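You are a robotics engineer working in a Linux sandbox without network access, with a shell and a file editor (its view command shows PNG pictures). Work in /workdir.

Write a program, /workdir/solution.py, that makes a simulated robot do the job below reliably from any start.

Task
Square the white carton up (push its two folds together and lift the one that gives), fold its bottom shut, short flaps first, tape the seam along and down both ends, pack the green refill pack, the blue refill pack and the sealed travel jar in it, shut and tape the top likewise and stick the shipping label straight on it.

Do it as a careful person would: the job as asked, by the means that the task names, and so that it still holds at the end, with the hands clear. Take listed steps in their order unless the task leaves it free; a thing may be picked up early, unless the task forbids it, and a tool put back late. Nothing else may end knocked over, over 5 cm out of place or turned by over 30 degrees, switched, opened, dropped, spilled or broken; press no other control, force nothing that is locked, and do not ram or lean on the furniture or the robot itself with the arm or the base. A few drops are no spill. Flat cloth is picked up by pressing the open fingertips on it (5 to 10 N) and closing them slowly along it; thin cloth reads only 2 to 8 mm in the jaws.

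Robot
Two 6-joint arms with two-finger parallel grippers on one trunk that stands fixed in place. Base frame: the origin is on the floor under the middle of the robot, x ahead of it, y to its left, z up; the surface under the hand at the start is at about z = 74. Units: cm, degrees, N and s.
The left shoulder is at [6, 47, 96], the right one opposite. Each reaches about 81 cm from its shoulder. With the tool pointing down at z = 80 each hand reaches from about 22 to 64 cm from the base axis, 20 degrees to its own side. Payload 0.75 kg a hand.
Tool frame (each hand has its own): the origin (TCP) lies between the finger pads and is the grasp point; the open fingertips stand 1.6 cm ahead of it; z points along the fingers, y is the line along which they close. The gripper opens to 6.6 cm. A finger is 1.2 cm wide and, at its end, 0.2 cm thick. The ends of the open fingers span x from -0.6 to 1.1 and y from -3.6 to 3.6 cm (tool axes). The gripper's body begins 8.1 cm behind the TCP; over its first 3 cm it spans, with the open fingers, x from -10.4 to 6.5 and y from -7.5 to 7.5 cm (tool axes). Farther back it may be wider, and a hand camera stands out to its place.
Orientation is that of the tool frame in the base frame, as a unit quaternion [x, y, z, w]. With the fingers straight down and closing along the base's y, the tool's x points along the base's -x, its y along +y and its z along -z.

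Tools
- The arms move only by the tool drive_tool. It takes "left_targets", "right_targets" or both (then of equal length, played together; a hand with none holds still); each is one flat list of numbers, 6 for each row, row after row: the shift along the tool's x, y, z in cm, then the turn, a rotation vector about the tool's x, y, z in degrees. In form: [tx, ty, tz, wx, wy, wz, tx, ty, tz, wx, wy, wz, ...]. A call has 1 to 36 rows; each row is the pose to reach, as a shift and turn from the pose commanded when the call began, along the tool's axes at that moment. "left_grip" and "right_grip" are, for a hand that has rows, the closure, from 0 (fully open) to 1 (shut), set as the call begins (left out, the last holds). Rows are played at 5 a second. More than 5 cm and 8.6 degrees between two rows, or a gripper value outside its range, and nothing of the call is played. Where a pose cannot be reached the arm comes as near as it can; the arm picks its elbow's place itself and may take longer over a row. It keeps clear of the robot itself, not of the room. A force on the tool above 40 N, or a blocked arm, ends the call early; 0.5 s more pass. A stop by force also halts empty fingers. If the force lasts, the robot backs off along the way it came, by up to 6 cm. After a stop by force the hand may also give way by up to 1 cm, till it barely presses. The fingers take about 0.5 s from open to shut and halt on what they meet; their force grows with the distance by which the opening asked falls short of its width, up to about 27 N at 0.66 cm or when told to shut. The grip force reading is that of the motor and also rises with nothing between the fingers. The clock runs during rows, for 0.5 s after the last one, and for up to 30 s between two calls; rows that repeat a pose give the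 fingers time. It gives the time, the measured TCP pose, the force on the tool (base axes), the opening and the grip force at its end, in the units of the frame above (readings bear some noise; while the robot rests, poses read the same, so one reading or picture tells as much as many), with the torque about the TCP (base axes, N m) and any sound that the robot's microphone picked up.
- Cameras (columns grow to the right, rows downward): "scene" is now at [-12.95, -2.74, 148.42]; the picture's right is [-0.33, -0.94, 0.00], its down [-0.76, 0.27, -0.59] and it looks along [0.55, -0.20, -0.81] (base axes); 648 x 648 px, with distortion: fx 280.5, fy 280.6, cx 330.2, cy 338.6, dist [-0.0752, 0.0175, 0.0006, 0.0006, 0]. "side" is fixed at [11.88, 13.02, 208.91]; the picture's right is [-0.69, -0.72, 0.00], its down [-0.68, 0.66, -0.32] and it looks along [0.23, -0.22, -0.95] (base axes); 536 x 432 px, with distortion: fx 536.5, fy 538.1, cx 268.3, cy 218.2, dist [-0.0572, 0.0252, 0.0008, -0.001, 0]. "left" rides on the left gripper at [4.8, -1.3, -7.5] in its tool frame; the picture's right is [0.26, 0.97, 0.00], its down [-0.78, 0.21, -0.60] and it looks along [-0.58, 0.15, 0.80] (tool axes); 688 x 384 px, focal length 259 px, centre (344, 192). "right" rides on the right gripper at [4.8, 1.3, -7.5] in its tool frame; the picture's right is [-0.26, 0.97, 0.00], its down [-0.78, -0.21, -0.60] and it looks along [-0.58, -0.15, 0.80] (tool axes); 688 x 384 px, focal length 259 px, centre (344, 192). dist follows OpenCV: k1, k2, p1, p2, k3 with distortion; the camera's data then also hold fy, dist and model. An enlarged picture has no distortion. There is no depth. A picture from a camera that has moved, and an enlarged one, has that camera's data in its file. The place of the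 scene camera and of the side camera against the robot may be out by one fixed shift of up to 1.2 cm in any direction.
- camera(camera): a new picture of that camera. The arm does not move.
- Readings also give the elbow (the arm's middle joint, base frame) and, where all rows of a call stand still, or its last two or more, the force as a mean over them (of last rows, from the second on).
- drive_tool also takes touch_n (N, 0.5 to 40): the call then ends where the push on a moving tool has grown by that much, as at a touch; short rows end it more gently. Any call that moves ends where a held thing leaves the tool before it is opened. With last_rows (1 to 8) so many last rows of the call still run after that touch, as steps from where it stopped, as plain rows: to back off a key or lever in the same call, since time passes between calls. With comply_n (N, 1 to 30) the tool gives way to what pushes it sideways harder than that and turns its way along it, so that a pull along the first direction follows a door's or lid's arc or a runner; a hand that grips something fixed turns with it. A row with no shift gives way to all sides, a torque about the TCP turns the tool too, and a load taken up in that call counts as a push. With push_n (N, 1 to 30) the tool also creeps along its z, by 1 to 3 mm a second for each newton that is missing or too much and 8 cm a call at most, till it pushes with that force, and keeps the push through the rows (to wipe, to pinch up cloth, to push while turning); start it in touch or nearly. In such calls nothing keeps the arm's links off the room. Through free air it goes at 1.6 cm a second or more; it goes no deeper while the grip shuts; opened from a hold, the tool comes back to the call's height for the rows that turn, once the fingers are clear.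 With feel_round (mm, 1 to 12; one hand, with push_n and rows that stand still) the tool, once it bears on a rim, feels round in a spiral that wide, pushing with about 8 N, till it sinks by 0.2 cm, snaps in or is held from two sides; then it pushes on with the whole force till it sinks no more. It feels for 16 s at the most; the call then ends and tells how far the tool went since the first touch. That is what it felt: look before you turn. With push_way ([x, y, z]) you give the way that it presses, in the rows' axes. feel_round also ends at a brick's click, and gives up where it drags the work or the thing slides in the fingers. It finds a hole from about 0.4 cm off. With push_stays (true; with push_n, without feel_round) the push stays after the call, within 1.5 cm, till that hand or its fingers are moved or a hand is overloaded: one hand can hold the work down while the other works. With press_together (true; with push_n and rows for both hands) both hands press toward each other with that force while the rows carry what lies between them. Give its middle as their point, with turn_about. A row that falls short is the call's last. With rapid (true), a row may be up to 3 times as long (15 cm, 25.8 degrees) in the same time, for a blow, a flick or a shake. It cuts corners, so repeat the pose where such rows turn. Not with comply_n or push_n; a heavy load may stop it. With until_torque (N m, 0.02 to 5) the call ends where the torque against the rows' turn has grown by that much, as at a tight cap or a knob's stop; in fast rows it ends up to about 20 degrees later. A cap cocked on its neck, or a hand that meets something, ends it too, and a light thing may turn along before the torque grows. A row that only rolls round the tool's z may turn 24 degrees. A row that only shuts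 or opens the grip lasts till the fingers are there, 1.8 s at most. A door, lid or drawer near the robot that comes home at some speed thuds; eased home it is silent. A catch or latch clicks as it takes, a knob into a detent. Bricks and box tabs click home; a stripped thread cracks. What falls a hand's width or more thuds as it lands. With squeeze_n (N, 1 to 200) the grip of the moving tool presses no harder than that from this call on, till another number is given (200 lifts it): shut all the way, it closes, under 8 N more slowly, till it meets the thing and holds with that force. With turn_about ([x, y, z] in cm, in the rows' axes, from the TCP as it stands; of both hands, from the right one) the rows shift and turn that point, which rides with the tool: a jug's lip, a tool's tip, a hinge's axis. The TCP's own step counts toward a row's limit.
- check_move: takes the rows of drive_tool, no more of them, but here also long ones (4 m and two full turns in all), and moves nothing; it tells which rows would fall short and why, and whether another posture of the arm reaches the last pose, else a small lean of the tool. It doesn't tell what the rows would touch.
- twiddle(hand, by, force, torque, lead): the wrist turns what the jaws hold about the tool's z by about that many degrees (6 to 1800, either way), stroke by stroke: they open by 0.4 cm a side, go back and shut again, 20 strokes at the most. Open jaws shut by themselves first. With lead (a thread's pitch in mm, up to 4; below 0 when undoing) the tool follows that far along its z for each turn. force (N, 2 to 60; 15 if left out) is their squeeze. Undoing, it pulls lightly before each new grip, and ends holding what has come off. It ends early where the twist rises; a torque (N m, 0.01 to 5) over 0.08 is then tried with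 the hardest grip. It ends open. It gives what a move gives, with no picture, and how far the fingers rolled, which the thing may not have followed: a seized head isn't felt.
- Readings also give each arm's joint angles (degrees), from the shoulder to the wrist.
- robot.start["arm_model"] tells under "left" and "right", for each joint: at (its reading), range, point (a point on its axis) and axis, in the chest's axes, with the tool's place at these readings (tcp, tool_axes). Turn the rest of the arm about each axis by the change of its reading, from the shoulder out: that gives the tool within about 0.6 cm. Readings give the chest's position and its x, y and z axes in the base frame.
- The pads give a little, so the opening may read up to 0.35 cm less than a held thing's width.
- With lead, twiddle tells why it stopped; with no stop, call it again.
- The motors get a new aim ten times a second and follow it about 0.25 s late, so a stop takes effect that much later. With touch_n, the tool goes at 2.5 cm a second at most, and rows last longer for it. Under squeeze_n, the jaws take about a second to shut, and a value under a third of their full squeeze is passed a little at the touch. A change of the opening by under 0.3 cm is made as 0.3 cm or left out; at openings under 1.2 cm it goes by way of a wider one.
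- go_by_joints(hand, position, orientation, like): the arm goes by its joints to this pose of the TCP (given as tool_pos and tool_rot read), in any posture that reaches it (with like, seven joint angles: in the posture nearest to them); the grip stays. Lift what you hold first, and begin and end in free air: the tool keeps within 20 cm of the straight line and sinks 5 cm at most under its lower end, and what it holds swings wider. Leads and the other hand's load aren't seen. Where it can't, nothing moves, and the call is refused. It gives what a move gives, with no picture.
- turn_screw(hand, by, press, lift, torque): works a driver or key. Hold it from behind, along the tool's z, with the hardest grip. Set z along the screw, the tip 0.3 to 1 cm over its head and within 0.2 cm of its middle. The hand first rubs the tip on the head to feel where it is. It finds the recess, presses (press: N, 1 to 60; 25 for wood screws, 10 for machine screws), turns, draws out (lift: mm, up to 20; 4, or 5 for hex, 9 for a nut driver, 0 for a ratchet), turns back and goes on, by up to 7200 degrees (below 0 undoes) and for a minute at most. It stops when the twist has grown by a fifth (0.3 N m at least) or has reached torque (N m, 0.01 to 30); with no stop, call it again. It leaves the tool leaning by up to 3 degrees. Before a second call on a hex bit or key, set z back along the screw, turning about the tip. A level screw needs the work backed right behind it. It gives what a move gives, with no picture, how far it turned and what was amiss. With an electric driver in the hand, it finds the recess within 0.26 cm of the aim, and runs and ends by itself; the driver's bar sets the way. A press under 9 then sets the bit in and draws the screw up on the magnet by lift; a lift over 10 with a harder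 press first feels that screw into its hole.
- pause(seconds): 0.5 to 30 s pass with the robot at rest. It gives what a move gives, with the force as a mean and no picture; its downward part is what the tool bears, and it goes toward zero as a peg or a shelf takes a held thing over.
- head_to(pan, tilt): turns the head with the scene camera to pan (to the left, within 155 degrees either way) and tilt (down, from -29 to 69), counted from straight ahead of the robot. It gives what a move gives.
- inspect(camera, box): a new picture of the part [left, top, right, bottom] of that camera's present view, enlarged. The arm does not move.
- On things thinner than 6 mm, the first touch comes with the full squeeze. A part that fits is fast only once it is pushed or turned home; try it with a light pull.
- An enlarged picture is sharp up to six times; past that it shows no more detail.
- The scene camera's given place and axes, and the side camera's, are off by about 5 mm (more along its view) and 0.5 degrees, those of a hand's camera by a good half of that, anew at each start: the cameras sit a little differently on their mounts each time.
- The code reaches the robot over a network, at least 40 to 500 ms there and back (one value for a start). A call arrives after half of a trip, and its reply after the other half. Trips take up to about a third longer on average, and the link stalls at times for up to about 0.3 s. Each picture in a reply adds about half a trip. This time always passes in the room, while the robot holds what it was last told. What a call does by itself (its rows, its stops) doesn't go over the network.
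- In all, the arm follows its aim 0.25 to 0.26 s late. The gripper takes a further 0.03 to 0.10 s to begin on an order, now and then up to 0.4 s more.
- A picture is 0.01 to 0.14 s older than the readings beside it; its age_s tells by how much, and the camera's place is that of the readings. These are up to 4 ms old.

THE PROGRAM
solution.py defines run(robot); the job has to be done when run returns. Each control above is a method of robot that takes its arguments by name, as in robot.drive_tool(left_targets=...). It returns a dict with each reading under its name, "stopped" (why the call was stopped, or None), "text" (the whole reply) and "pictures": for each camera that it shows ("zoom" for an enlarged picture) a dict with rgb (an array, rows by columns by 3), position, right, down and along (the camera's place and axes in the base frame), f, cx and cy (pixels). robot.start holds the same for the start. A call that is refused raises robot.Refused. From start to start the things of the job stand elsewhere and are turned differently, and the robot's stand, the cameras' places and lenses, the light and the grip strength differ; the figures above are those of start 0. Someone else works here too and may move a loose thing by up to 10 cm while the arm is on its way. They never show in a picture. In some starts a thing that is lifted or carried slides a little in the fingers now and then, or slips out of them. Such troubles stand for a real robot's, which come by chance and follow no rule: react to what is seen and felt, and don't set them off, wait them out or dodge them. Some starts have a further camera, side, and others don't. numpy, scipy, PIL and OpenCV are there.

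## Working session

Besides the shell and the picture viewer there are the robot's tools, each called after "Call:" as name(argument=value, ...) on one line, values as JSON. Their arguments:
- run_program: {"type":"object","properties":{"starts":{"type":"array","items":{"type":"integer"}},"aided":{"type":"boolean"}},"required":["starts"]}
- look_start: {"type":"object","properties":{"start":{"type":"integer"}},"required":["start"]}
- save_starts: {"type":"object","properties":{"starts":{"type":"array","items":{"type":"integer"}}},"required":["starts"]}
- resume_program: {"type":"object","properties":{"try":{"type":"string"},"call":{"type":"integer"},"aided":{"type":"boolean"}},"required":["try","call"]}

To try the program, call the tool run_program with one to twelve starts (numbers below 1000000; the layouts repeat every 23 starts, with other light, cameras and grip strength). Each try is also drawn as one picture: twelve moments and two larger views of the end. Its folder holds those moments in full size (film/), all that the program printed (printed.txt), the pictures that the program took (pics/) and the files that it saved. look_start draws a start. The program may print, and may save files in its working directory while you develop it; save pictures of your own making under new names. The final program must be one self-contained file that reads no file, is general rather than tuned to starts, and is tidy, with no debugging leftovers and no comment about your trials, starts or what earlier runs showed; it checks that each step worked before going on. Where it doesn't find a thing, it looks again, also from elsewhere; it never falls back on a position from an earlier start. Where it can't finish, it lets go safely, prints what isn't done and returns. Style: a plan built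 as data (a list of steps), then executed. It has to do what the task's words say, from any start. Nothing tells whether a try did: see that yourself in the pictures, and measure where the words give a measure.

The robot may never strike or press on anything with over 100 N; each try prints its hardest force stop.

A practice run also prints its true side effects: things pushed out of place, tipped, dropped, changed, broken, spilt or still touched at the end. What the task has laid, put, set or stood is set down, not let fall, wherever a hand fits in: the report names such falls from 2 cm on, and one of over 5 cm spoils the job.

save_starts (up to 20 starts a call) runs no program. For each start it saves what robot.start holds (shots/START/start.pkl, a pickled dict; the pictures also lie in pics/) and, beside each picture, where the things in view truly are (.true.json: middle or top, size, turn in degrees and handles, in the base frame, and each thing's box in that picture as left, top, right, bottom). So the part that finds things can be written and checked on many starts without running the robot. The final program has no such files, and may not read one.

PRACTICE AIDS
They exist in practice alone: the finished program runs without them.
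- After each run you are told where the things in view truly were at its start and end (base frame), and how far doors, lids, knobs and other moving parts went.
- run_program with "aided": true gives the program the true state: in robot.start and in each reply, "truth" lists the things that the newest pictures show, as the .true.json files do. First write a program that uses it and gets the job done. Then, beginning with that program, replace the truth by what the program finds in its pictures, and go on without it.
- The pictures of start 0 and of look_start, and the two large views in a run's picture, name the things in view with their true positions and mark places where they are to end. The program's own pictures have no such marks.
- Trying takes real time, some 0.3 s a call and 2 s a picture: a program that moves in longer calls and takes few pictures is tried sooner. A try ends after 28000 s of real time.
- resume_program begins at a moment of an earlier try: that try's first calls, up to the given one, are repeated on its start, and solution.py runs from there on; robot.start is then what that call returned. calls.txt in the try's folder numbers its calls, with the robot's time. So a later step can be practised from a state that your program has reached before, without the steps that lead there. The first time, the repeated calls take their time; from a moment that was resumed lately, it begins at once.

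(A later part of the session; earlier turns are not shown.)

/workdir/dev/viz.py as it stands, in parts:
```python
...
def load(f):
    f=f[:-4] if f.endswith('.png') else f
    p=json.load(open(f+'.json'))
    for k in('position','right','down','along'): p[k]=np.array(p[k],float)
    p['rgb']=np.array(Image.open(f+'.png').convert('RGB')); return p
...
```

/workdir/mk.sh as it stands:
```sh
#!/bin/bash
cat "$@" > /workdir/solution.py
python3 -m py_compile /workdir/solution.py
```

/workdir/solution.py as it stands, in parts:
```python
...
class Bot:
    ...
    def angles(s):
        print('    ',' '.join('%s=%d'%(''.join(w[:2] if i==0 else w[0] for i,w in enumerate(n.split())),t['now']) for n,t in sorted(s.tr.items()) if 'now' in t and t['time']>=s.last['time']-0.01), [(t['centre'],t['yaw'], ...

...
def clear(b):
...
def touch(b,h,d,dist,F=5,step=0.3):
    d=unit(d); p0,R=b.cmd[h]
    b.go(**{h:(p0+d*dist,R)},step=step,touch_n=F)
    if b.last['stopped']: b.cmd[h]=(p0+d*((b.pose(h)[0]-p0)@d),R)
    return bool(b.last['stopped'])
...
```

View /workdir/tmp/m.png

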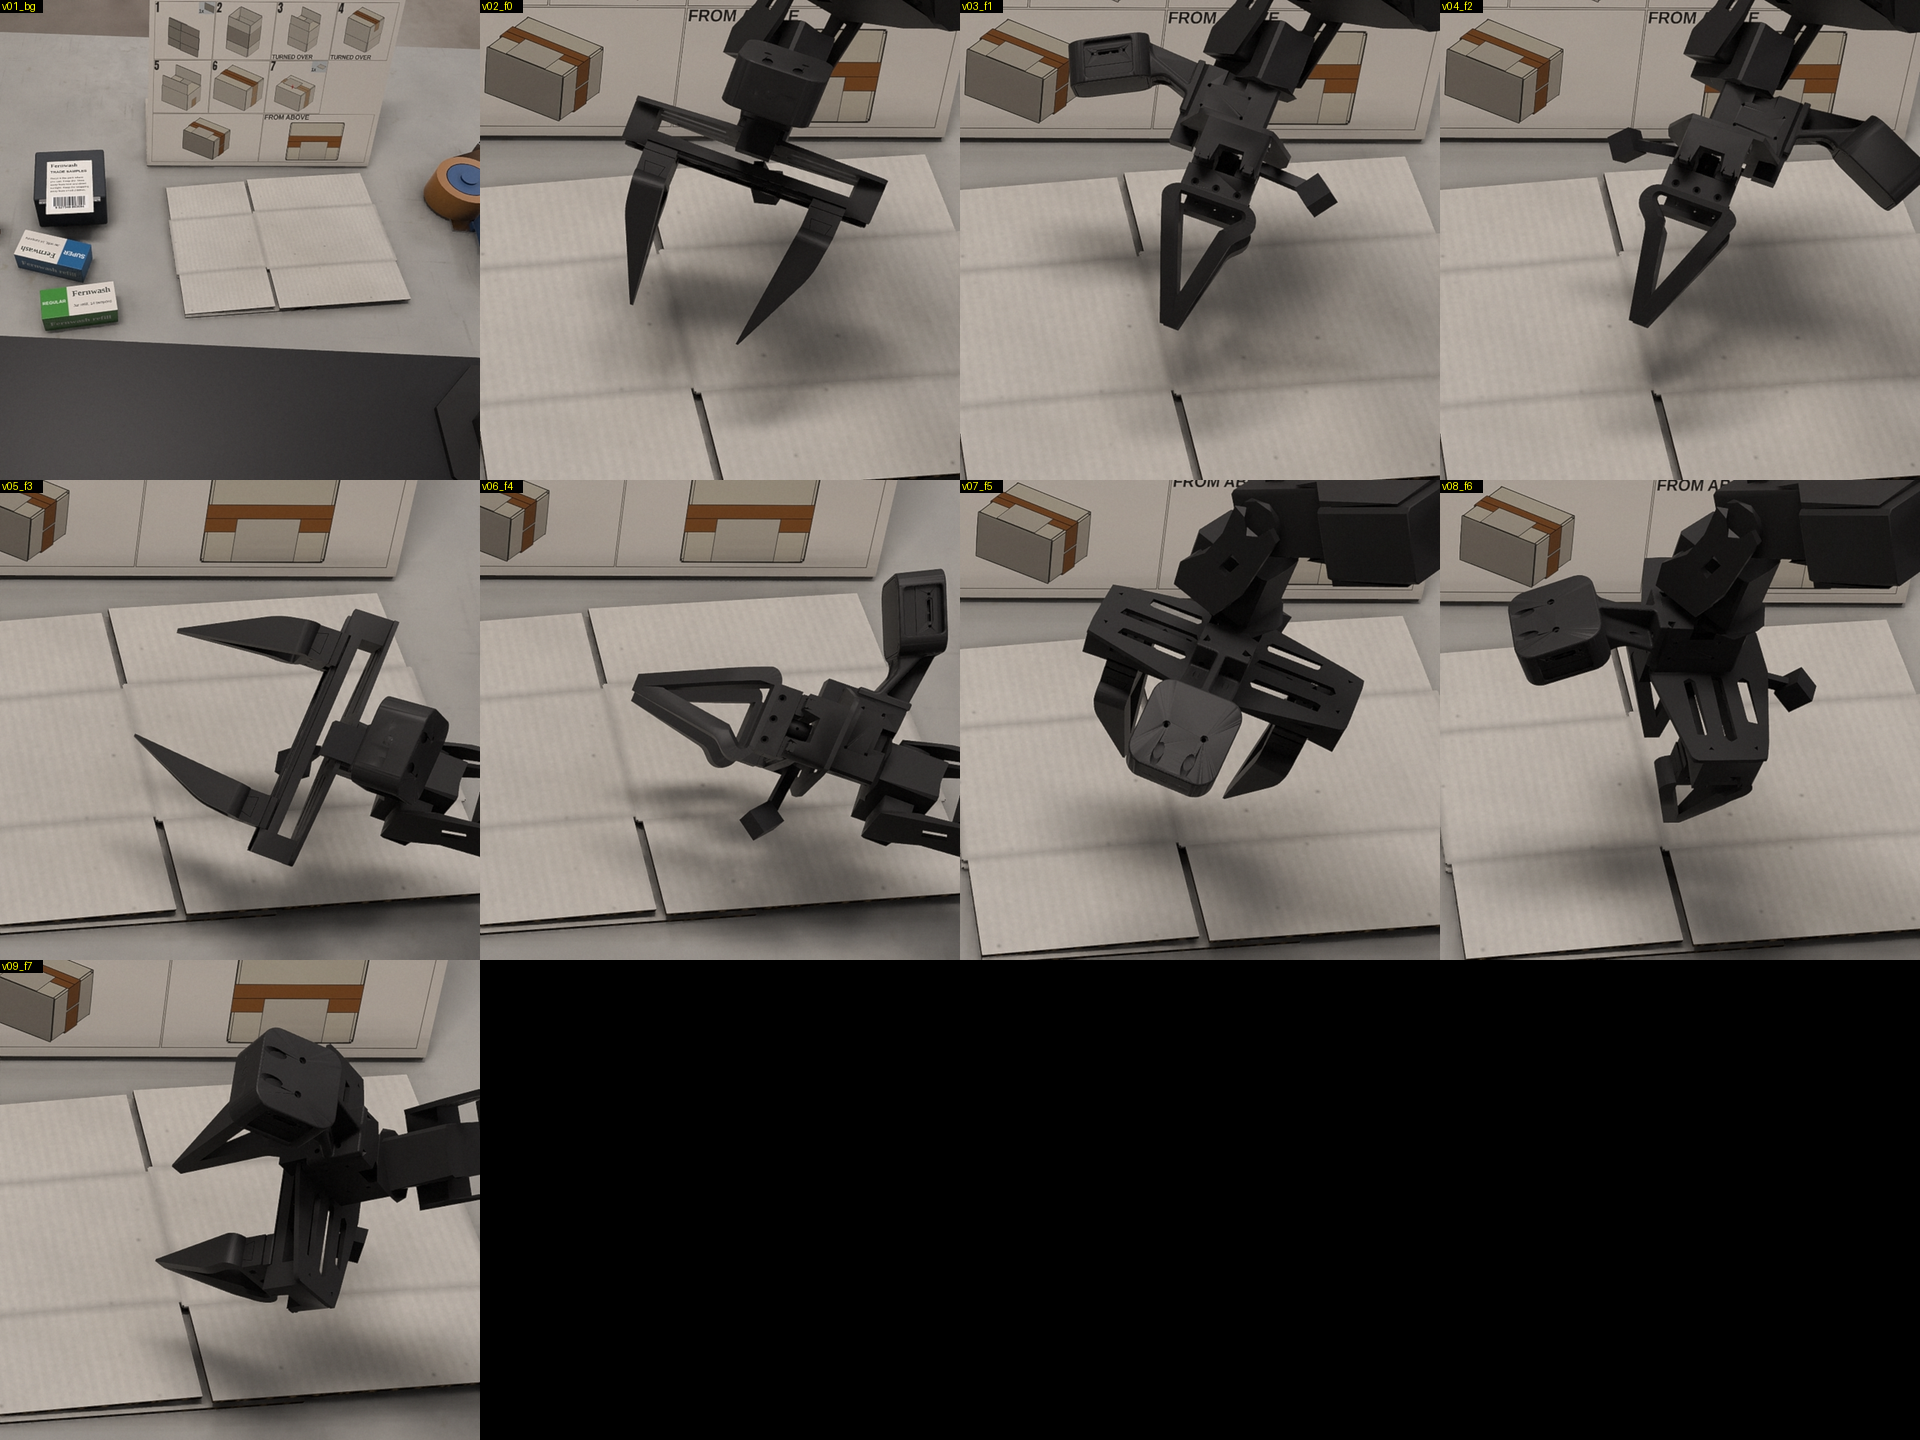

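```bash
cd /workdir; mkdir -p src; cat > src/a_geo.py <<'E'
"""Square, shut, tape, pack and label a carton with two arms and the scene camera.

Lengths are in cm and angles in degrees; a pose is a 4 x 4 matrix in the base frame.
The job is the list PLAN at the end of this file.
"""
from itertools import product

import cv2
import numpy as np
from scipy.optimize import least_squares
from scipy.sparse.csgraph import dijkstra
from scipy.spatial.transform import Rotation

X, Y, Z = np.eye(3)
TABLE = 74.0


class Trouble(Exception):
    """A step did not come out as it should."""


# ---------------------------------------------------------------- geometry

def vec(*values):
    return np.array(values, float)


def unit(v):
    return np.asarray(v, float) / np.linalg.norm(v, axis=-1, keepdims=True)


def norm(v):
    return np.linalg.norm(v, axis=-1)


def cos(angle):
    return np.cos(np.radians(angle))


def sin(angle):
    return np.sin(np.radians(angle))


def atan(y, x):
    return np.degrees(np.arctan2(y, x))


def wrap(angle, period=360):
    return (angle + period / 2) % period - period / 2


def shift(*v):
    pose = np.eye(4)
    pose[:3, 3] = np.ravel(v)
    return pose


def spin(axis, angle, at=None):
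    """Turn about an axis through the point `at`; many angles give many poses."""
    x, y, z = unit(axis)
    cross = np.array([[0, -z, y, 0], [z, 0, -x, 0], [-y, x, 0, 0], [0, 0, 0, 0]])
    angle = np.asarray(angle, float)[..., None, None]
    pose = np.eye(4) + sin(angle) * cross + (1 - cos(angle)) * (cross @ cross)
    return pose if at is None else shift(at) @ pose @ shift(-np.asarray(at))


def screw(move, turn):
    """The pose with this shift and this rotation vector."""
    pose = shift(move)
    pose[:3, :3] = Rotation.from_rotvec(turn, degrees=True).as_matrix()
    return pose


def frame(point, z, y):
    """The pose at `point` with this z axis and its y axis as near to `y` as can be."""
    pose, z = shift(point), unit(z)
    x = unit(np.cross(y, z))
    pose[:3, :3] = np.column_stack([x, np.cross(z, x), z])
    return pose


def level(x, y, z, yaw):
    return shift(x, y, z) @ spin(Z, yaw)


def spot(pose):
    return np.asarray(pose)[..., :3, 3]


def heading(pose):
    return atan(pose[1, 0], pose[0, 0])


def inverse(pose):
    return np.linalg.inv(pose)


def carry(pose, points):
    return np.asarray(points, float) @ np.swapaxes(pose[..., :3, :3], -1, -2) + (
        spot(pose) if pose.ndim == 2 else spot(pose)[..., None, :])


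def turn_of(pose):
    return Rotation.from_matrix(pose[..., :3, :3]).as_rotvec(degrees=True)


def between(a, b, share):
    return shift(share * (spot(b) - spot(a))) @ a @ screw(0 * Z, share * turn_of(inverse(a) @ b))


def strides(a, b, step, turn):
    """How many rows it takes from one pose to another."""
    return max(norm(spot(b) - spot(a)) / step, norm(turn_of(inverse(a) @ b)) / turn)


def corners(half):
    return np.array(list(product(*[(-h, h) for h in half])), float)


def box_gap(box, balls):
    """The gap between a box (pose, half sizes) and balls (x, y, z, radius)."""
    pose, half = box
    over = np.abs((balls[..., :3] - spot(pose)) @ pose[:3, :3]) - half
    return norm(np.maximum(over, 0)) + np.minimum(over.max(-1), 0) - balls[..., 3]


E
cat > src/b_arm.py <<'E'
# ---------------------------------------------------------------- arms

UPPER, BEND, FORE, HAND = 30.594, 11.31, 30.0, 19.97
JOINT_LOW = vec(-175, -104, 2, -175, 8, -175)
JOINT_HIGH = vec(175, 70, 178, 175, 126, 175)
REACH = 59.0
FLANGE = frame(HAND * X, X, Y)
TIP, OPEN = 1.6, 6.6
PLATFORM = (shift(-15, 0, 78), vec(30, 70, 5.3))
FINGER_BALLS = [(0.2, 0.2, 1.0, 0.6), (0, 0.5, -1.2, 1.3), (0, 1.0, -4.6, 2.6)]
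BODY_BALLS = [(0, y, -8.9, 2.6) for y in (-5.5, -2, 2, 5.5)] + [
    (-0.4, 0, -12, 3), (-5, 0, -12.5, 1.8), (-8.2, 0, -12.4, 3.1), (0, 0, -16, 3.6), (0, 0, -20, 4)]


def tool(tip, z, y):
    """The pose with the middle of the fingertips at `tip`, pointing along z, closing along y."""
    return frame(tip, z, y) @ shift(0, 0, -TIP)


class Arm:
    """One arm, always in the posture with the elbow up and the wrist bent forward."""

    def __init__(self, name):
        self.name = name
        self.side = 1 if name == 'left' else -1
        self.shoulder = vec(6, 47 * self.side, 96)
        self.zero = np.zeros(9)            # errors of the joint readings, then of the mount
        self.load = np.zeros((0, 4))       # balls around what the hand carries, in tool axes
        self.read = self.sent = None       # measured and commanded pose, as the motors have them
        self.gap, self.force, self.adrift = OPEN, 0 * Z, False

    def chain(self, q):
        """The elbow's place and the tool's pose at these joint angles."""
        q = np.moveaxis(q, -1, 0)
        elbow = shift(self.shoulder) @ spin(Z, q[0]) @ spin(Y, q[1] + BEND) @ shift(UPPER * Z)
        wrist = elbow @ spin(Y, q[2] - BEND - 90) @ shift(FORE * X)
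        return spot(elbow), wrist @ spin(X, q[3]) @ spin(Y, q[4]) @ spin(X, q[5]) @ FLANGE

    def wrist(self, pose):
        return spot(pose) - HAND * pose[..., :3, 2] - self.shoulder

    def joints(self, pose):
        pose = np.asarray(pose)
        x, y, z = np.moveaxis(self.wrist(pose), -1, 0)
        fold = (x * x + y * y + z * z - UPPER ** 2 - FORE ** 2) / (2 * UPPER * FORE)
        fold = np.degrees(np.arccos(np.clip(fold, -1, 1)))
        lift = atan(np.hypot(x, y), z) - atan(FORE * sin(fold), UPPER + FORE * cos(fold))
        m = spin(Y, 90 - lift - fold) @ spin(Z, -atan(y, x)) @ pose @ inverse(FLANGE)
        return np.stack([atan(y, x), lift - BEND, fold + BEND, atan(m[..., 1, 0], -m[..., 2, 0]),
                         np.degrees(np.arccos(np.clip(m[..., 0, 0], -1, 1))),
                         atan(m[..., 0, 1], m[..., 0, 2])], -1)

    def true(self, read, zero=None):
        zero = self.zero if zero is None else zero
        return shift(zero[6:]) @ self.chain(self.joints(read) + zero[:6])[1]

    def to_send(self, pose):
        return self.chain(self.joints(shift(-self.zero[6:]) @ pose) - self.zero[:6])[1]

    @property
    def pose(self):
        return self.true(self.read)

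    @property
    def aim(self):
        return self.true(self.sent)

    def ease(self, poses):
        """How far inside its reach and joint limits (4 degrees to the cm) the arm is at each pose."""
        poses = np.asarray(poses)
        q = self.joints(poses)
        limits = np.minimum(q - JOINT_LOW, JOINT_HIGH - q).min(-1) / 4
        return np.minimum(limits, REACH - norm(self.wrist(poses)))

    def balls(self, poses, gap=None):
        """Balls around the fingers, the hand, its load and the forearm."""
        poses = np.asarray(poses)
        gap = self.gap if gap is None else gap
        own = np.array([(x, s * (y + gap / 2), z, r) for x, y, z, r in FINGER_BALLS for s in (-1, 1)]
                       + BODY_BALLS + [(5.1, -1.3 * self.side, -7.6, 1.6)] + list(self.load))
        hand = carry(poses, own[:, :3])
        wrist = (self.wrist(poses) + self.shoulder)[..., None, :]
        elbow = self.chain(self.joints(poses))[0][..., None, :]
        places = np.concatenate([hand, wrist + (elbow - wrist) * np.linspace(0.2, 1, 5)[:, None]], -2)
        radii = np.broadcast_to(np.r_[own[:, 3], [4.0] * 5][:, None], places.shape[:-1] + (1,))
        return np.concatenate([places, radii], -1)


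def ball_gap(these, those):
    """The least gap between two sets of balls."""
    apart = norm(these[..., :, None, :3] - those[..., None, :, :3])
    return (apart - these[..., :, None, 3] - those[..., None, :, 3]).min((-1, -2))


class Driver:
    """Moves the two arms along lines, and through free air around the things on the table."""

    def __init__(self, robot):
        self.robot = robot
        self.left, self.right = self.arms = Arm('left'), Arm('right')
        self.blocks = {}                   # name -> box that the arms keep clear of
        self.heard = ''
        self.note(robot.start)
        for arm in self.arms:
            arm.sent, arm.adrift = arm.read, True

    def other(self, arm):
        return self.right if arm is self.left else self.left

    def note(self, reply):
        self.reply = reply
        self.heard += ' '.join(line for line in reply.get('text', '').split('\n') if 'heard' in line)
        for arm in self.arms:
            arm.read = shift(reply[arm.name + '_tool_pos'])
            arm.read[:3, :3] = Rotation.from_quat(reply[arm.name + '_tool_rot']).as_matrix()
            arm.gap = reply[arm.name + '_width']
            arm.force = np.array(reply[arm.name + '_contact_force'])

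    def play(self, paths, gaps=None, **options):
        """Play rows of poses, {arm: poses}; tells whether they all ran."""
        count = max(map(len, paths.values()))
        for arm, path in paths.items():
            if arm.ease(path).min() < -1.2:
                raise Trouble(f'the {arm.name} arm cannot reach far enough')
        paths = {arm: arm.to_send(np.array(list(path) + [path[-1]] * (count - len(path))))
                 for arm, path in paths.items()}
        for arm, gap in (gaps or {}).items():
            options[arm.name + '_grip'] = float(np.clip(1 - gap / OPEN, 0, 1))
        for first in range(0, count, 36):
            for arm, path in paths.items():
                rows = inverse(arm.sent) @ path[first:first + 36]
                options[arm.name + '_targets'] = np.hstack([spot(rows), turn_of(rows)]).ravel().tolist()
            self.note(self.robot.drive_tool(**options))
            short = bool(self.reply['stopped']) or 'out of reach' in self.reply['text']
            for arm, path in paths.items():
                arm.sent = arm.read if short else path[first:first + 36][-1]
                arm.adrift |= short
            if short:
                return False
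        return True

    def lines(self, ways, gaps=None, step=2.0, turn=6.0, rest=1, **options):
        """Move in straight lines through the poses of {arm: poses}, both arms in step."""
        ways = {arm: [arm.aim] + list(np.reshape(way, (-1, 4, 4))) for arm, way in ways.items()}
        paths = {arm: [] for arm in ways}
        for i in range(1, min(map(len, ways.values()))):
            count = 1 + int(max(strides(way[i - 1], way[i], step, turn) for way in ways.values()))
            for arm, way in ways.items():
                paths[arm] += [between(way[i - 1], way[i], (k + 1) / count) for k in range(count)]
        return self.play({arm: path + path[-1:] * rest for arm, path in paths.items()}, gaps, **options)

    def line(self, arm, way, gap=None, **options):
        return self.lines({arm: way}, None if gap is None else {arm: gap}, **options)

    def nudge(self, arm, move, **options):
        return self.line(arm, shift(move) @ arm.aim, **options)

    def grip(self, arm, gap, squeeze=200):
        self.line(arm, arm.aim, gap, rest=3 if squeeze == 200 else 6, squeeze_n=squeeze)
        return arm.gap

    def settle(self, arm, goal, within=0.2, axes=(1, 1, 1)):
        """Take up the sag and the lag of the soft joints, in free air."""
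        for _ in range(3):
            miss = (spot(goal) - spot(arm.pose)) * axes
            if norm(miss) < within or norm(miss) > 3.5:
                break
            self.nudge(arm, miss)

    def room(self, arm, poses, skip=(), gap=None, table=True, partner=True):
        """The least gap between the arm, at each pose, and what it must not touch."""
        balls = arm.balls(poses, gap)
        boxes = [PLATFORM] + [box for name, box in self.blocks.items() if name not in skip]
        gaps = [box_gap(box, balls).min(-1) for box in boxes]
        if table:
            gaps.append((balls[..., 2] - balls[..., 3]).min(-1) - TABLE)
        if partner:
            gaps.append(ball_gap(balls, self.other(arm).balls(self.other(arm).pose)) - 1)
        return np.min(gaps, 0)

    def route(self, arm, goal, gap, upright):
        """Poses that lead clear of everything to the goal: the shortest way through a road map."""
        rng = np.random.default_rng(0)
        ends = np.array([arm.aim, goal])
        near = np.minimum(self.room(arm, ends, gap=gap) - 0.3, 2.5)

        def leg(a, b):
            share = np.linspace(0, 1, 3 + int(np.abs(q[a] - q[b]).max() / 2.5))
            if upright:
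                return np.array([between(nodes[a], nodes[b], s) for s in share])
            return arm.chain(q[a] + np.outer(share, q[b] - q[a]))[1]

        def free(poses):
            needs = [n + 0.4 * norm(spot(poses) - spot(end)) + 0.05 * norm(turn_of(inverse(end) @ poses))
                     for n, end in zip(near, ends)]
            needed = np.minimum(np.minimum(*needs), 2.5)
            return (self.room(arm, poses, gap=gap) >= needed) & (arm.ease(poses) > -1)

        nodes = list(ends) + [shift(0, 0, up) @ end @ shift(0, 0, -back) for end in ends
                              for up in (0, 5, 10, 16, 24) for back in (0, 6, 12) if up or back]
        nodes += [shift(rng.normal((-3, 4 * arm.side, 12), 9)) @ between(*ends, rng.random())
                  for _ in range(120)]
        nodes = np.array(nodes)
        nodes = nodes[free(nodes) | (np.arange(len(nodes)) < 2)]
        q = arm.joints(nodes)
        cost = 2 + norm(spot(nodes)[:, None] - spot(nodes)) + 0.15 * norm(q[:, None] - q)
        legs = {}
        for _ in range(600):
            before = dijkstra(cost, indices=0, return_predecessors=True)[1]
            if before[1] < 0:
                break
            way = [1]
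            while way[0]:
                way.insert(0, before[way[0]])
            for a, b in zip(way, way[1:]):
                if (a, b) not in legs:
                    legs[a, b] = poses = leg(a, b)
                    if not free(poses).all() or np.abs(np.diff(arm.joints(poses), axis=0)).max() > 40:
                        cost[a, b] = cost[b, a] = 0
                        break
            else:
                return np.concatenate([legs[pair] for pair in zip(way, way[1:])])
        raise Trouble(f'no free way for the {arm.name} arm')

    def travel(self, arm, goal, gap=None, upright=False, step=4.0, turn=7.5):
        """Go through free air; `upright` keeps a load from being tipped on the way."""
        if arm.ease(goal) < -1:
            raise Trouble(f'the {arm.name} arm cannot reach far enough')
        poses = self.route(arm, goal, max(arm.gap, gap or 0), upright)
        length = np.r_[0, np.cumsum([strides(a, b, step, turn) + 1e-6 for a, b in zip(poses, poses[1:])])]
        marks = np.interp(np.linspace(0, length[-1], 2 + int(length[-1]))[1:], length, np.arange(len(poses)))
        path = [between(poses[int(m)], poses[min(int(m) + 1, len(poses) - 1)], m % 1) for m in marks]
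        if not self.play({arm: path + path[-1:]}, None if gap is None else {arm: gap}):
            raise Trouble(f'the {arm.name} arm was stopped on its way')
        if arm.adrift:
            self.note(self.robot.go_by_joints(
                hand=arm.name, position=spot(arm.sent).tolist(), like=self.reply[arm.name + '_joint angles'],
                orientation=Rotation.from_matrix(arm.sent[:3, :3]).as_quat().tolist()))
            arm.adrift = False

    def park(self, arm, gap=None):
        self.travel(arm, frame((22, 52 if arm is self.left else -70, 108), -Z, Y), gap)


E
cat > src/c_eye.py <<'E'
# ---------------------------------------------------------------- the scene camera

FINGER_END = np.array([(x, y, z) for z, xs, ys in ((1.6, (-0.45, 0.7), (0, 0.12)), (-1.4, (-1.4, 1.45), (0, 1.15)))
                       for x in xs for y in ys])


class View:
    """One enlarged picture, with the camera's place corrected by `fix`."""

    def __init__(self, picture, fix):
        self.picture = picture
        self.rgb = np.asarray(picture['rgb'], np.float32)
        self.grey = self.rgb.mean(2)
        self.focal = vec(picture['f'], picture.get('fy', picture['f']))
        self.centre = vec(picture['cx'], picture['cy'])
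        self.mend(fix)

    def mend(self, fix):
        given = np.column_stack([self.picture[axis] for axis in ('right', 'down', 'along')])
        self.axes = screw(0 * Z, fix[3:])[:3, :3] @ given
        self.eye = self.picture['position'] + fix[:3]

    def pixel(self, points):
        local = (np.asarray(points) - self.eye) @ self.axes
        return local[..., :2] / local[..., 2:] * self.focal + self.centre

    def scale(self, point):
        """Pixels to the cm at this point."""
        return self.focal[0] / ((point - self.eye) @ self.axes[:, 2])

    def ground(self, pixels, z):
        """Where these pixels lie on the level plane at height z."""
        flat = (np.asarray(pixels) - self.centre) / self.focal
        rays = np.concatenate([flat, np.ones_like(flat[..., :1])], -1) @ self.axes.T
        return self.eye + rays * (z - self.eye[2]) / rays[..., 2:]

    def at(self, pixels, image=None):
        """The picture's values at these pixels; NaN outside it."""
        image = self.rgb if image is None else image
        flat = np.asarray(pixels, np.float32).reshape(-1, 2)
        grid = np.resize(flat, (len(flat) // 512 + 1, 512, 2))
        values = cv2.remap(image, grid, None, cv2.INTER_LINEAR, borderValue=(np.nan,) * 4)
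        return values.reshape(-1, *image.shape[2:])[:len(flat)].reshape(np.shape(pixels)[:-1] + image.shape[2:])

    def hidden(self, points, balls):
        """Whether balls stand between the camera and each point."""
        rays, middles = np.asarray(points) - self.eye, balls[:, :3] - self.eye
        along = unit(rays) @ middles.T
        aside = (middles ** 2).sum(1) - along ** 2
        return ((aside < balls[:, 3] ** 2) & (along < norm(rays)[..., None] + balls[:, 3])).any(-1)


class Eye:
    def __init__(self, robot):
        self.robot = robot
        self.fix = np.zeros(6)
        robot.head_to(pan=-10, tilt=50)
        self.whole = View(robot.camera(camera='scene')['pictures']['scene'], self.fix)

    def look(self, point, half):
        """An enlarged picture that spans `half` to each side of the point."""
        size = vec(*self.whole.grey.shape[::-1])
        radius = np.clip(half * self.whole.scale(point), size.min() / 12, size.min() / 2)
        middle = np.clip(self.whole.pixel(point), radius, size - radius)
        box = [int(v) for v in (*(middle - radius), *(middle + radius))]
        return View(self.robot.inspect(camera='scene', box=box)['pictures']['zoom'], self.fix)

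    def mend(self, fix):
        self.fix = fix
        self.whole.mend(fix)


def finger_end(pose, gap, side):
    return carry(pose, (FINGER_END + gap / 2 * Y) * vec(1, side, 1))


def find_finger(view, end, radius):
    """The pixel of a fingertip, by the dark wedge of the finger's end; None where it isn't clear."""
    wedge = view.pixel(end)
    tip, root, scale = wedge[:4].mean(0), wedge[4:].mean(0), view.scale(end[0])
    half = int(3.6 * scale)
    inside = np.zeros((2 * half + 1,) * 2, np.uint8)
    cv2.fillConvexPoly(inside, cv2.convexHull(np.int32((wedge - tip + half) * 16)), 1, shift=4)
    depth = cv2.distanceTransform(inside, cv2.DIST_L2, 5) - cv2.distanceTransform(1 - inside, cv2.DIST_L2, 5)
    grid = np.dstack(np.meshgrid(*[np.arange(-half, half + 1)] * 2))
    band = (np.abs(depth) < 0.3 * scale) & (grid @ (root - tip) < 0.7 * norm(root - tip) ** 2)
    dark, light = band & (depth > 0), band & (depth < 0)
    kernel = np.float32(light / light.sum() - dark / dark.sum())
    bright = np.percentile(view.grey, 85)
    match = cv2.filter2D(np.clip((view.grey / bright - 0.3) / 0.25, 0, 1), -1, kernel)
    rows, columns = np.indices(match.shape)
    match[np.hypot(columns - tip[0], rows - tip[1]) > radius * scale] = 0
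    top = np.maximum(match - match.max() + 0.03, 0)
    if match.max() < 0.7:
        return None
    return vec((top * columns).sum(), (top * rows).sum()) / top.sum()


class Calibration:
    """Finds the camera's true place and the joints' zero errors from sightings of the fingertips."""

    DOUBT = np.r_[[0.9] * 3, [0.4] * 3, np.tile([0.7, 0.4, 0.4, 2.5, 2, 2, 0.35, 0.35, 0.3], 2)]

    def __init__(self, driver, eye):
        self.driver, self.eye = driver, eye
        self.errors = np.zeros(24)
        self.sightings = []

    @staticmethod
    def zero(errors, arm):
        return errors[6:15] if arm.side > 0 else errors[15:]

    def tips(self, errors, view, arm, reads, gap):
        view.mend(errors[:6])
        ends = [finger_end(np.eye(4), gap, side)[:4].mean(0) for side in (-1, 1)]
        return view.pixel(carry(arm.true(reads, self.zero(errors, arm)), ends))

    def misses(self, errors):
        return np.array([(self.tips(errors, view, arm, read, gap)[k] - pixel) / view.scale(spot(read))
                         for view, arm, read, gap, k, pixel in self.sightings])

    def solve(self):
        def residuals(errors):
            miss = self.misses(errors).ravel() / 0.07
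            return np.r_[miss / (1 + (miss / 2.5) ** 2) ** 0.25, errors / self.DOUBT]
        self.errors = least_squares(residuals, self.errors, diff_step=1e-4, x_scale=self.DOUBT).x
        self.eye.mend(self.errors[:6])
        for arm in self.driver.arms:
            arm.zero = self.zero(self.errors, arm)

    def poses(self, arm, backdrop, count):
        """Poses that show both fingertips before a light ground and tell the most."""
        rng, poses = np.random.default_rng(1), []
        light = cv2.erode(cv2.medianBlur(backdrop.grey, 5), np.ones((13, 13)))
        for _ in range(1500):
            tip = rng.uniform((22, -15, 86), (52, 35, 106)) if arm.side > 0 else rng.uniform((22, -55, 86), (52, 5, 108))
            pose = shift(tip) @ spin(Z, rng.uniform(-130, 40) * arm.side) @ spin(Y, rng.uniform(100, 200))
            poses.append(pose @ spin(Z, rng.uniform(0, 360)) @ shift(0, 0, -TIP))
        poses = np.array(poses)
        poses = poses[(arm.ease(poses) > 2) & (self.driver.room(arm, poses, gap=OPEN) > 2.5)]
        good = []
        for pose, balls in zip(poses, arm.balls(poses, OPEN)):
            tips = carry(pose, [(0, -3.3, 0.8), (0, 3.3, 0.8)])
            sight = np.abs(unit(tips[0] - backdrop.eye) @ pose[:3, :3])
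            good.append(sight[2] < 0.65 and sight[1] < 0.75
                        and not backdrop.hidden(tips, balls[6:] + vec(0, 0, 0, 2)).any()
                        and (backdrop.at(backdrop.pixel(tips), light) > 0.55 * np.percentile(light, 85)).all())
        poses = poses[np.array(good)]
        base = self.tips(0 * self.DOUBT, backdrop, arm, poses, OPEN)
        slopes = np.stack([self.tips(0.1 * step, backdrop, arm, poses, OPEN) - base
                           for step in np.diag(self.DOUBT)], -1).reshape(len(poses), 4, -1)
        slopes = slopes / (0.1 * 0.07 * backdrop.scale(spot(poses))[:, None, None])
        known, chosen = np.eye(24), []
        for _ in range(count):
            gains = np.linalg.slogdet(np.eye(4) + slopes @ np.linalg.inv(known) @ slopes.transpose(0, 2, 1))[1]
            gains[chosen] = -1
            chosen.append(gains.argmax())
            known += slopes[chosen[-1]].T @ slopes[chosen[-1]]
        return sorted(poses[chosen], key=lambda pose: arm.joints(pose)[5])

    def sight(self, arm):
        view = self.eye.look(spot(arm.pose), 13)
        for k, side in enumerate((-1, 1)):
            pixel = find_finger(view, finger_end(arm.pose, arm.gap, side), 2.5)
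            if pixel is not None:
                self.sightings.append((view, arm, arm.read, arm.gap, k, pixel))


E
cat > dev/c1.py <<'E'
def run(robot):
    import pickle,time
    np.set_printoptions(precision=2,suppress=True,linewidth=170)
    d=Driver(robot); eye=Eye(robot); t0=time.process_time()
    d.blocks['things']=(shift(45,-15,78),vec(40,70,6.5)); d.blocks['back']=(shift(78,-20,87),vec(20,40,14))
    for a in d.arms: d.park(a,OPEN)
    back=eye.look(vec(50,-12,74),55); cal=Calibration(d,eye); raw=[]
    for a in d.arms:
        for p in cal.poses(a,back,8):
            d.travel(a,p); n=len(cal.sightings); cal.sight(a)
            if len(cal.sightings)>n and n<3: cal.solve()
        cal.solve(); d.park(a)
    print('n',len(cal.sightings),'rms',cal.misses(cal.errors).std(),'max',np.abs(cal.misses(cal.errors)).max(),'cpu',time.process_time()-t0,'t',d.reply['time'])
    print(cal.errors[:6],cal.errors[6:15],cal.errors[15:])
    V=[eye.look(vec(44,y,74),24) for y in(15,-22,-52)]
    pickle.dump(dict(S=[(v.picture,a.name,r,g,k,p) for v,a,r,g,k,p in cal.sightings],back=back.picture,V=[v.picture for v in V],errors=cal.errors),open('cal.pkl','wb'))
E
./mk.sh src/a_geo.py src/b_arm.py src/c_eye.py dev/c1.py; python3 - <<'P'
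exec(open('/workdir/solution.py').read())
import pickle
st=pickle.load(open('/workdir/shots/4/start.pkl','rb'))
class R: start=st
d=Driver(R)
for a in d.arms: print(a.joints(a.read),st[a.name+'_joint angles'],np.abs(a.true(a.read)-a.read).max())
import time; t=time.time()
d.blocks['things']=(shift(45,-15,78),vec(40,70,6.5))
print(len(d.route(d.left,frame((22,52,108),-Z,Y),6.6,False)),time.time()-t)
D=pickle.load(open('/workdir/runs/076_start4/f.pkl','rb'))
ims=[]
for pic,p,Rm,g in D[1:]:
    v=View(pic,np.zeros(6)); T=shift(p); T[:3,:3]=Rm
    im=np.array(pic['rgb'])
    for s in(-1,1):
        e=finger_end(T,g,s); px=find_finger(v,e,2.5); w=v.pixel(e)
        print(None if px is None else np.round((px-w[:4].mean(0))/v.scale(p),2),end=' ')
        if px is not None:
            big=cv2.resize(cv2.getRectSubPix(im,(100,100),tuple(px)),None,fx=2.4,fy=2.4,interpolation=cv2.INTER_CUBIC)
            cv2.polylines(big,[cv2.convexHull(np.int32(((w-w[:4].mean(0))*2.4+119.5)*16))],True,(255,0,0),1,shift=4); ims.append(big)
    print()
ims+=[ims[0]*0]*(-len(ims)%6); cv2.imwrite('/workdir/tmp/m.png',np.vstack([np.hstack(ims[i:i+6]) for i in range(0,len(ims),6)])[...,::-1])
P
```

```text
[-51.05708534  11.64392933  81.40259315  -0.10072569  87.92057314
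 -50.82339818] [51.1, 11.8, 0.0, 81.2, 0.1, 88.0, 50.8] 1.4210854715202004e-14
[ 5.21426851e+01  1.71297161e+01  7.86362359e+01 -6.19229707e-02
  8.50580603e+01  5.19192804e+01] [52.1, 17.2, 0.0, 78.5, 0.0, 85.2, 51.9] 7.105427357601002e-15
30 0.021130084991455078
[-0.12 -0.78] None 
[ 0.07 -0.38] [ 0.07 -0.55] 
[-0.27 -0.7 ] [-0.29 -0.56] 
[ 0.78 -0.95] [ 0.43 -0.82] 
None None 
None None 
None [ 0.03 -0.21] 
[ 0.64 -0.67] [ 0.25 -0.67] 
```

View /workdir/tmp/m.png

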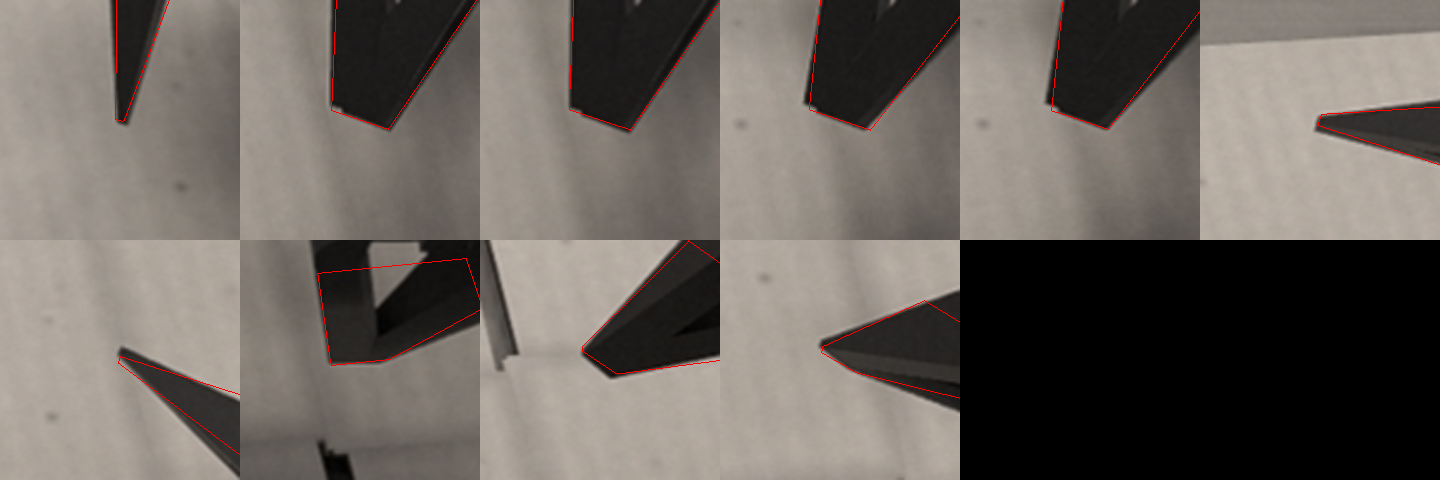

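```bash
cd /workdir; sed -i 's|(view.grey / bright - 0.3) / 0.25|(view.grey / bright - 0.4) / 0.2|; s|(-0.45, 0.7), (0, 0.12)), (-1.4, (-1.4, 1.45), (0, 1.15))|(-0.5, 0.7), (0, 0.16)), (-1.4, (-1.4, 1.45), (0, 1.3))|' src/c_eye.py
sed -i 's|cal.sight(a)$|cal.sight(a); raw.append((seen[-1].picture,a.name,a.read,a.gap))|; s|^    d.blocks\[.things.\]|    seen=[]; look=eye.look; eye.look=lambda *k:(seen.append(look(*k)),seen[-1])[1]\n&|; s|dict(S=|dict(raw=raw,S=|' dev/c1.py; ./mk.sh src/a_geo.py src/b_arm.py src/c_eye.py dev/c1.py
```

```text
(no output)
```

Call:
run_program(starts=[4,12,20], aided=true)

```text
start 4: the program ran to its end; ended at 114 s after 44 calls; force stops 0; side effects: none; picture: runs/077_start4/film.png
truly, at the start (base frame, cm): white carton middle [41.8, -15.2, 74.2], turned -83.0 degrees; refill pack middle [27.1, 10.4, 76.0], turned -79.0 degrees; white carton inside top [36.3, -15.9, 81.8], turned -83.0 degrees; refill pack middle [36.3, 15.5, 76.0], turned 77.0 degrees; sealed travel jar middle [42.0, 28.5, 79.1], turned 160.0 degrees; shipping label middle [46.7, 13.5, 81.5], turned -83.0 degrees; white carton left bottom flap middle [31.9, -12.9, 74.8], turned to 0.0 degrees (shut 90.0, open 0.0); white carton front bottom flap middle [32.0, -16.4, 74.2], turned to 0.0 degrees (shut 90.0, open 0.0); white carton left wall middle [41.3, -11.7, 74.8], turned to 2.0 degrees (shut 90.0, open 0.0); label feeder middle [49.3, 13.8, 77.7], turned -83.0 degrees; white carton left top flap middle [50.7, -10.4, 74.8], turned to 0.0 degrees (shut 90.0, open 0.0); white carton back bottom flap middle [33.9, -31.3, 75.1], turned to 0.0 degrees (shut 90.0, open 0.0); white carton front top flap middle [51.6, -13.9, 74.2],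 turned to 0.0 degrees (shut 90.0, open 0.0); white carton back wall middle [43.7, -30.0, 75.1], turned to 178.0 degrees (shut 90.0, open 0.0); white carton back top flap middle [53.5, -28.7, 75.1], turned to 0.0 degrees (shut 90.0, open 0.0); leaflet middle [69.8, -19.6, 87.3], turned -87.0 degrees
truly, at the end (base frame, cm): white carton middle [41.8, -15.2, 74.2], turned -83.0 degrees; refill pack middle [27.1, 10.4, 76.0], turned -79.0 degrees; white carton inside top [36.3, -15.9, 81.8], turned -83.0 degrees; refill pack middle [36.3, 15.5, 76.0], turned 77.0 degrees; sealed travel jar middle [42.0, 28.5, 79.1], turned 160.0 degrees; shipping label middle [46.7, 13.5, 81.5], turned -83.0 degrees
truly, parts that move: white carton left bottom flap turns from 90 (shut) to 0 (open) degrees: 0 at the start, 0 to 0 on the way, 0 at the end; white carton front bottom flap turns from 90 (shut) to 0 (open) degrees: 0 at the start, 0 to 0 on the way, 0 at the end; white carton left wall turns from 90 (shut) to 0 (open) degrees: 2 at the start, 2 to 2 on the way, 2 at the end; white carton left top flap turns from 90 (shut) to 0 (open) degrees: 0 at the start, 0 to 0 on the way, 0 at the end; white carton back bottom flap turns from 90 (shut) to 0 (open) degrees: 0 at the start, 0 to 0 on the way, 0 at the end; white carton front top flap turns from 90 (shut) to 0 (open) degrees: 0 at the start, 0 to 0 on the way, 0 at the end; white carton back wall turns from 90 (shut) to 0 (open) degrees: 178 at the start, 178 to 178 on the way, 178 at the end; white carton back top flap turns from 90 (shut) to 0 (open) degrees: 0 at the start, 0 to 0 on the way, 0 at the end
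n 22 rms 0.11292373399544324 max 0.24842735529930884 cpu 8.255467228999999 t 112.5
[ 0.08 -0.4  -0.41 -0.19  0.    0.14] [ 0.4  -0.56  0.23 -3.16 -1.43  1.98  0.07  0.67  0.4 ] [-0.71 -0.36 -0.51  1.49 -0.14  1.44 -0.01 -0.62 -0.42]

start 12: the program ran to its end; ended at 113 s after 44 calls; force stops 0; side effects: none; picture: runs/077_start12/film.png
truly, at the start (base frame, cm): white carton middle [40.0, -12.5, 74.2], turned -90.0 degrees; refill pack middle [26.2, 9.2, 76.0], turned 78.0 degrees; white carton inside top [34.5, -12.5, 81.8], turned -90.0 degrees; refill pack middle [37.0, 10.0, 76.0], turned -93.0 degrees; sealed travel jar middle [27.2, 27.3, 79.1], turned 106.0 degrees; shipping label middle [50.0, 14.0, 81.5], turned -90.0 degrees; white carton left bottom flap middle [30.5, -9.0, 74.8], turned to 0.0 degrees (shut 90.0, open 0.0); white carton left wall middle [40.0, -9.0, 74.8], turned to 2.0 degrees (shut 90.0, open 0.0); white carton front bottom flap middle [30.1, -12.5, 74.2], turned to 0.0 degrees (shut 90.0, open 0.0); white carton left top flap middle [49.5, -9.0, 74.8], turned to 0.0 degrees (shut 90.0, open 0.0); white carton front top flap middle [49.9, -12.5, 74.2], turned to 0.0 degrees (shut 90.0, open 0.0); white carton back bottom flap middle [30.1, -27.5, 75.1], turned to 0.0 degrees (shut 90.0, open 0.0); white carton back wall middle [40.0, -27.5, 75.1], turned to 178.0 degrees (shut 90.0, open 0.0); white carton back top flap middle [49.9, -27.5, 75.1], turned to 0.0 degrees (shut 90.0, open 0.0); label feeder middle [52.6, 14.0, 77.7], turned -90.0 degrees
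truly, at the end (base frame, cm): white carton middle [40.0, -12.5, 74.2], turned -90.0 degrees; refill pack middle [26.2, 9.2, 76.0], turned 78.0 degrees; white carton inside top [34.5, -12.5, 81.8], turned -90.0 degrees; refill pack middle [37.0, 10.0, 76.0], turned -93.0 degrees; sealed travel jar middle [27.2, 27.3, 79.1], turned 106.0 degrees; shipping label middle [50.0, 14.0, 81.5], turned -90.0 degrees; blue tape gun middle [40.9, -52.6, 76.9], turned 10.0 degrees
truly, parts that move: white carton left bottom flap turns from 90 (shut) to 0 (open) degrees: 0 at the start, 0 to 0 on the way, 0 at the end; white carton left wall turns from 90 (shut) to 0 (open) degrees: 2 at the start, 2 to 2 on the way, 2 at the end; white carton front bottom flap turns from 90 (shut) to 0 (open) degrees: 0 at the start, 0 to 0 on the way, 0 at the end; white carton left top flap turns from 90 (shut) to 0 (open) degrees: 0 at the start, 0 to 0 on the way, 0 at the end; white carton front top flap turns from 90 (shut) to 0 (open) degrees: 0 at the start, 0 to 0 on the way, 0 at the end; white carton back bottom flap turns from 90 (shut) to 0 (open) degrees: 0 at the start, 0 to 0 on the way, 0 at the end; white carton back wall turns from 90 (shut) to 0 (open) degrees: 178 at the start, 178 to 178 on the way, 178 at the end; white carton back top flap turns from 90 (shut) to 0 (open) degrees: 0 at the start, 0 to 0 on the way, 0 at the end
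n 25 rms 0.12184062621148498 max 0.29813876745232504 cpu 8.444680579 t 111.4
[-0.95 -0.35 -0.13  0.74  0.56  0.29] [ 0.07 -0.07  0.36 -0.67  1.11  4.4   0.39  0.38  0.28] [ 0.78  0.11  0.05 -1.79 -0.93 -1.03 -0.16 -0.35 -0.34]

start 20: the program ran to its end; ended at 94 s after 44 calls; force stops 0; side effects: none; picture: runs/077_start20/film.png
truly, at the start (base frame, cm): white carton middle [34.3, -27.7, 74.2], turned -76.0 degrees; refill pack middle [25.2, 10.7, 76.0], turned -135.0 degrees; white carton inside top [29.0, -29.0, 81.8], turned -76.0 degrees; refill pack middle [27.7, -3.8, 76.0], turned -168.0 degrees; sealed travel jar middle [37.9, 23.2, 79.1], turned -118.0 degrees; shipping label middle [42.4, -0.1, 81.5], turned -73.0 degrees; label feeder middle [44.9, 0.6, 77.7], turned -73.0 degrees; white carton back wall middle [37.9, -42.3, 75.1], turned to 178.0 degrees (shut 90.0, open 0.0); white carton left wall middle [33.5, -24.3, 74.8], turned to 2.0 degrees (shut 90.0, open 0.0); white carton front top flap middle [43.9, -25.3, 74.2], turned to 0.0 degrees (shut 90.0, open 0.0); white carton left top flap middle [42.7, -22.0, 74.8], turned to 0.0 degrees (shut 90.0, open 0.0); white carton back top flap middle [47.5, -39.9, 75.1], turned to 0.0 degrees (shut 90.0, open 0.0); white carton front bottom flap middle [24.7, -30.1, 74.2], turned to 0.0 degrees (shut 90.0, open 0.0); white carton left bottom flap middle [24.3, -26.6, 74.8], turned to 0.0 degrees (shut 90.0, open 0.0); white carton back bottom flap middle [28.3, -44.6, 75.1], turned to 0.0 degrees (shut 90.0, open 0.0); blue tape gun middle [44.3, -61.6, 76.9], turned -10.0 degrees
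truly, at the end (base frame, cm): white carton middle [34.3, -27.7, 74.2], turned -76.0 degrees; refill pack middle [25.2, 10.7, 76.0], turned -135.0 degrees; white carton inside top [29.0, -29.0, 81.8], turned -76.0 degrees; refill pack middle [27.7, -3.8, 76.0], turned -168.0 degrees; sealed travel jar middle [37.9, 23.2, 79.1], turned -118.0 degrees; shipping label middle [42.4, -0.1, 81.5], turned -73.0 degrees; blue tape gun middle [44.3, -61.6, 76.9], turned -10.0 degrees; white carton right bottom flap middle [29.6, -48.0, 74.4], turned to -0.0 degrees (shut 90.0, open 0.0); white carton back bottom flap middle [28.3, -44.6, 75.1], turned to 0.0 degrees (shut 90.0, open 0.0)
truly, parts that move: white carton back wall turns from 90 (shut) to 0 (open) degrees: 178 at the start, 178 to 178 on the way, 178 at the end; white carton left wall turns from 90 (shut) to 0 (open) degrees: 2 at the start, 2 to 2 on the way, 2 at the end; white carton front top flap turns from 90 (shut) to 0 (open) degrees: 0 at the start, 0 to 0 on the way, 0 at the end; white carton left top flap turns from 90 (shut) to 0 (open) degrees: 0 at the start, 0 to 0 on the way, 0 at the end; white carton back top flap turns from 90 (shut) to 0 (open) degrees: 0 at the start, 0 to 0 on the way, 0 at the end; white carton front bottom flap turns from 90 (shut) to 0 (open) degrees: 0 at the start, 0 to 0 on the way, 0 at the end; white carton left bottom flap turns from 90 (shut) to 0 (open) degrees: 0 at the start, 0 to 0 on the way, 0 at the end; white carton back bottom flap turns from 90 (shut) to 0 (open) degrees: 0 at the start, 0 to 0 on the way, 0 at the end
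n 24 rms 0.15270988779681374 max 0.4710113108276928 cpu 9.013131386 t 92.8
[ 0.4   0.01  0.65  0.03 -0.19  0.3 ] [-0.11 -0.13  0.07  0.5  -0.44  3.92  0.13  0.25 -0.09] [-0.07  0.02 -0.31  0.55 -0.86  3.29 -0.09 -0.27 -0.07]
```

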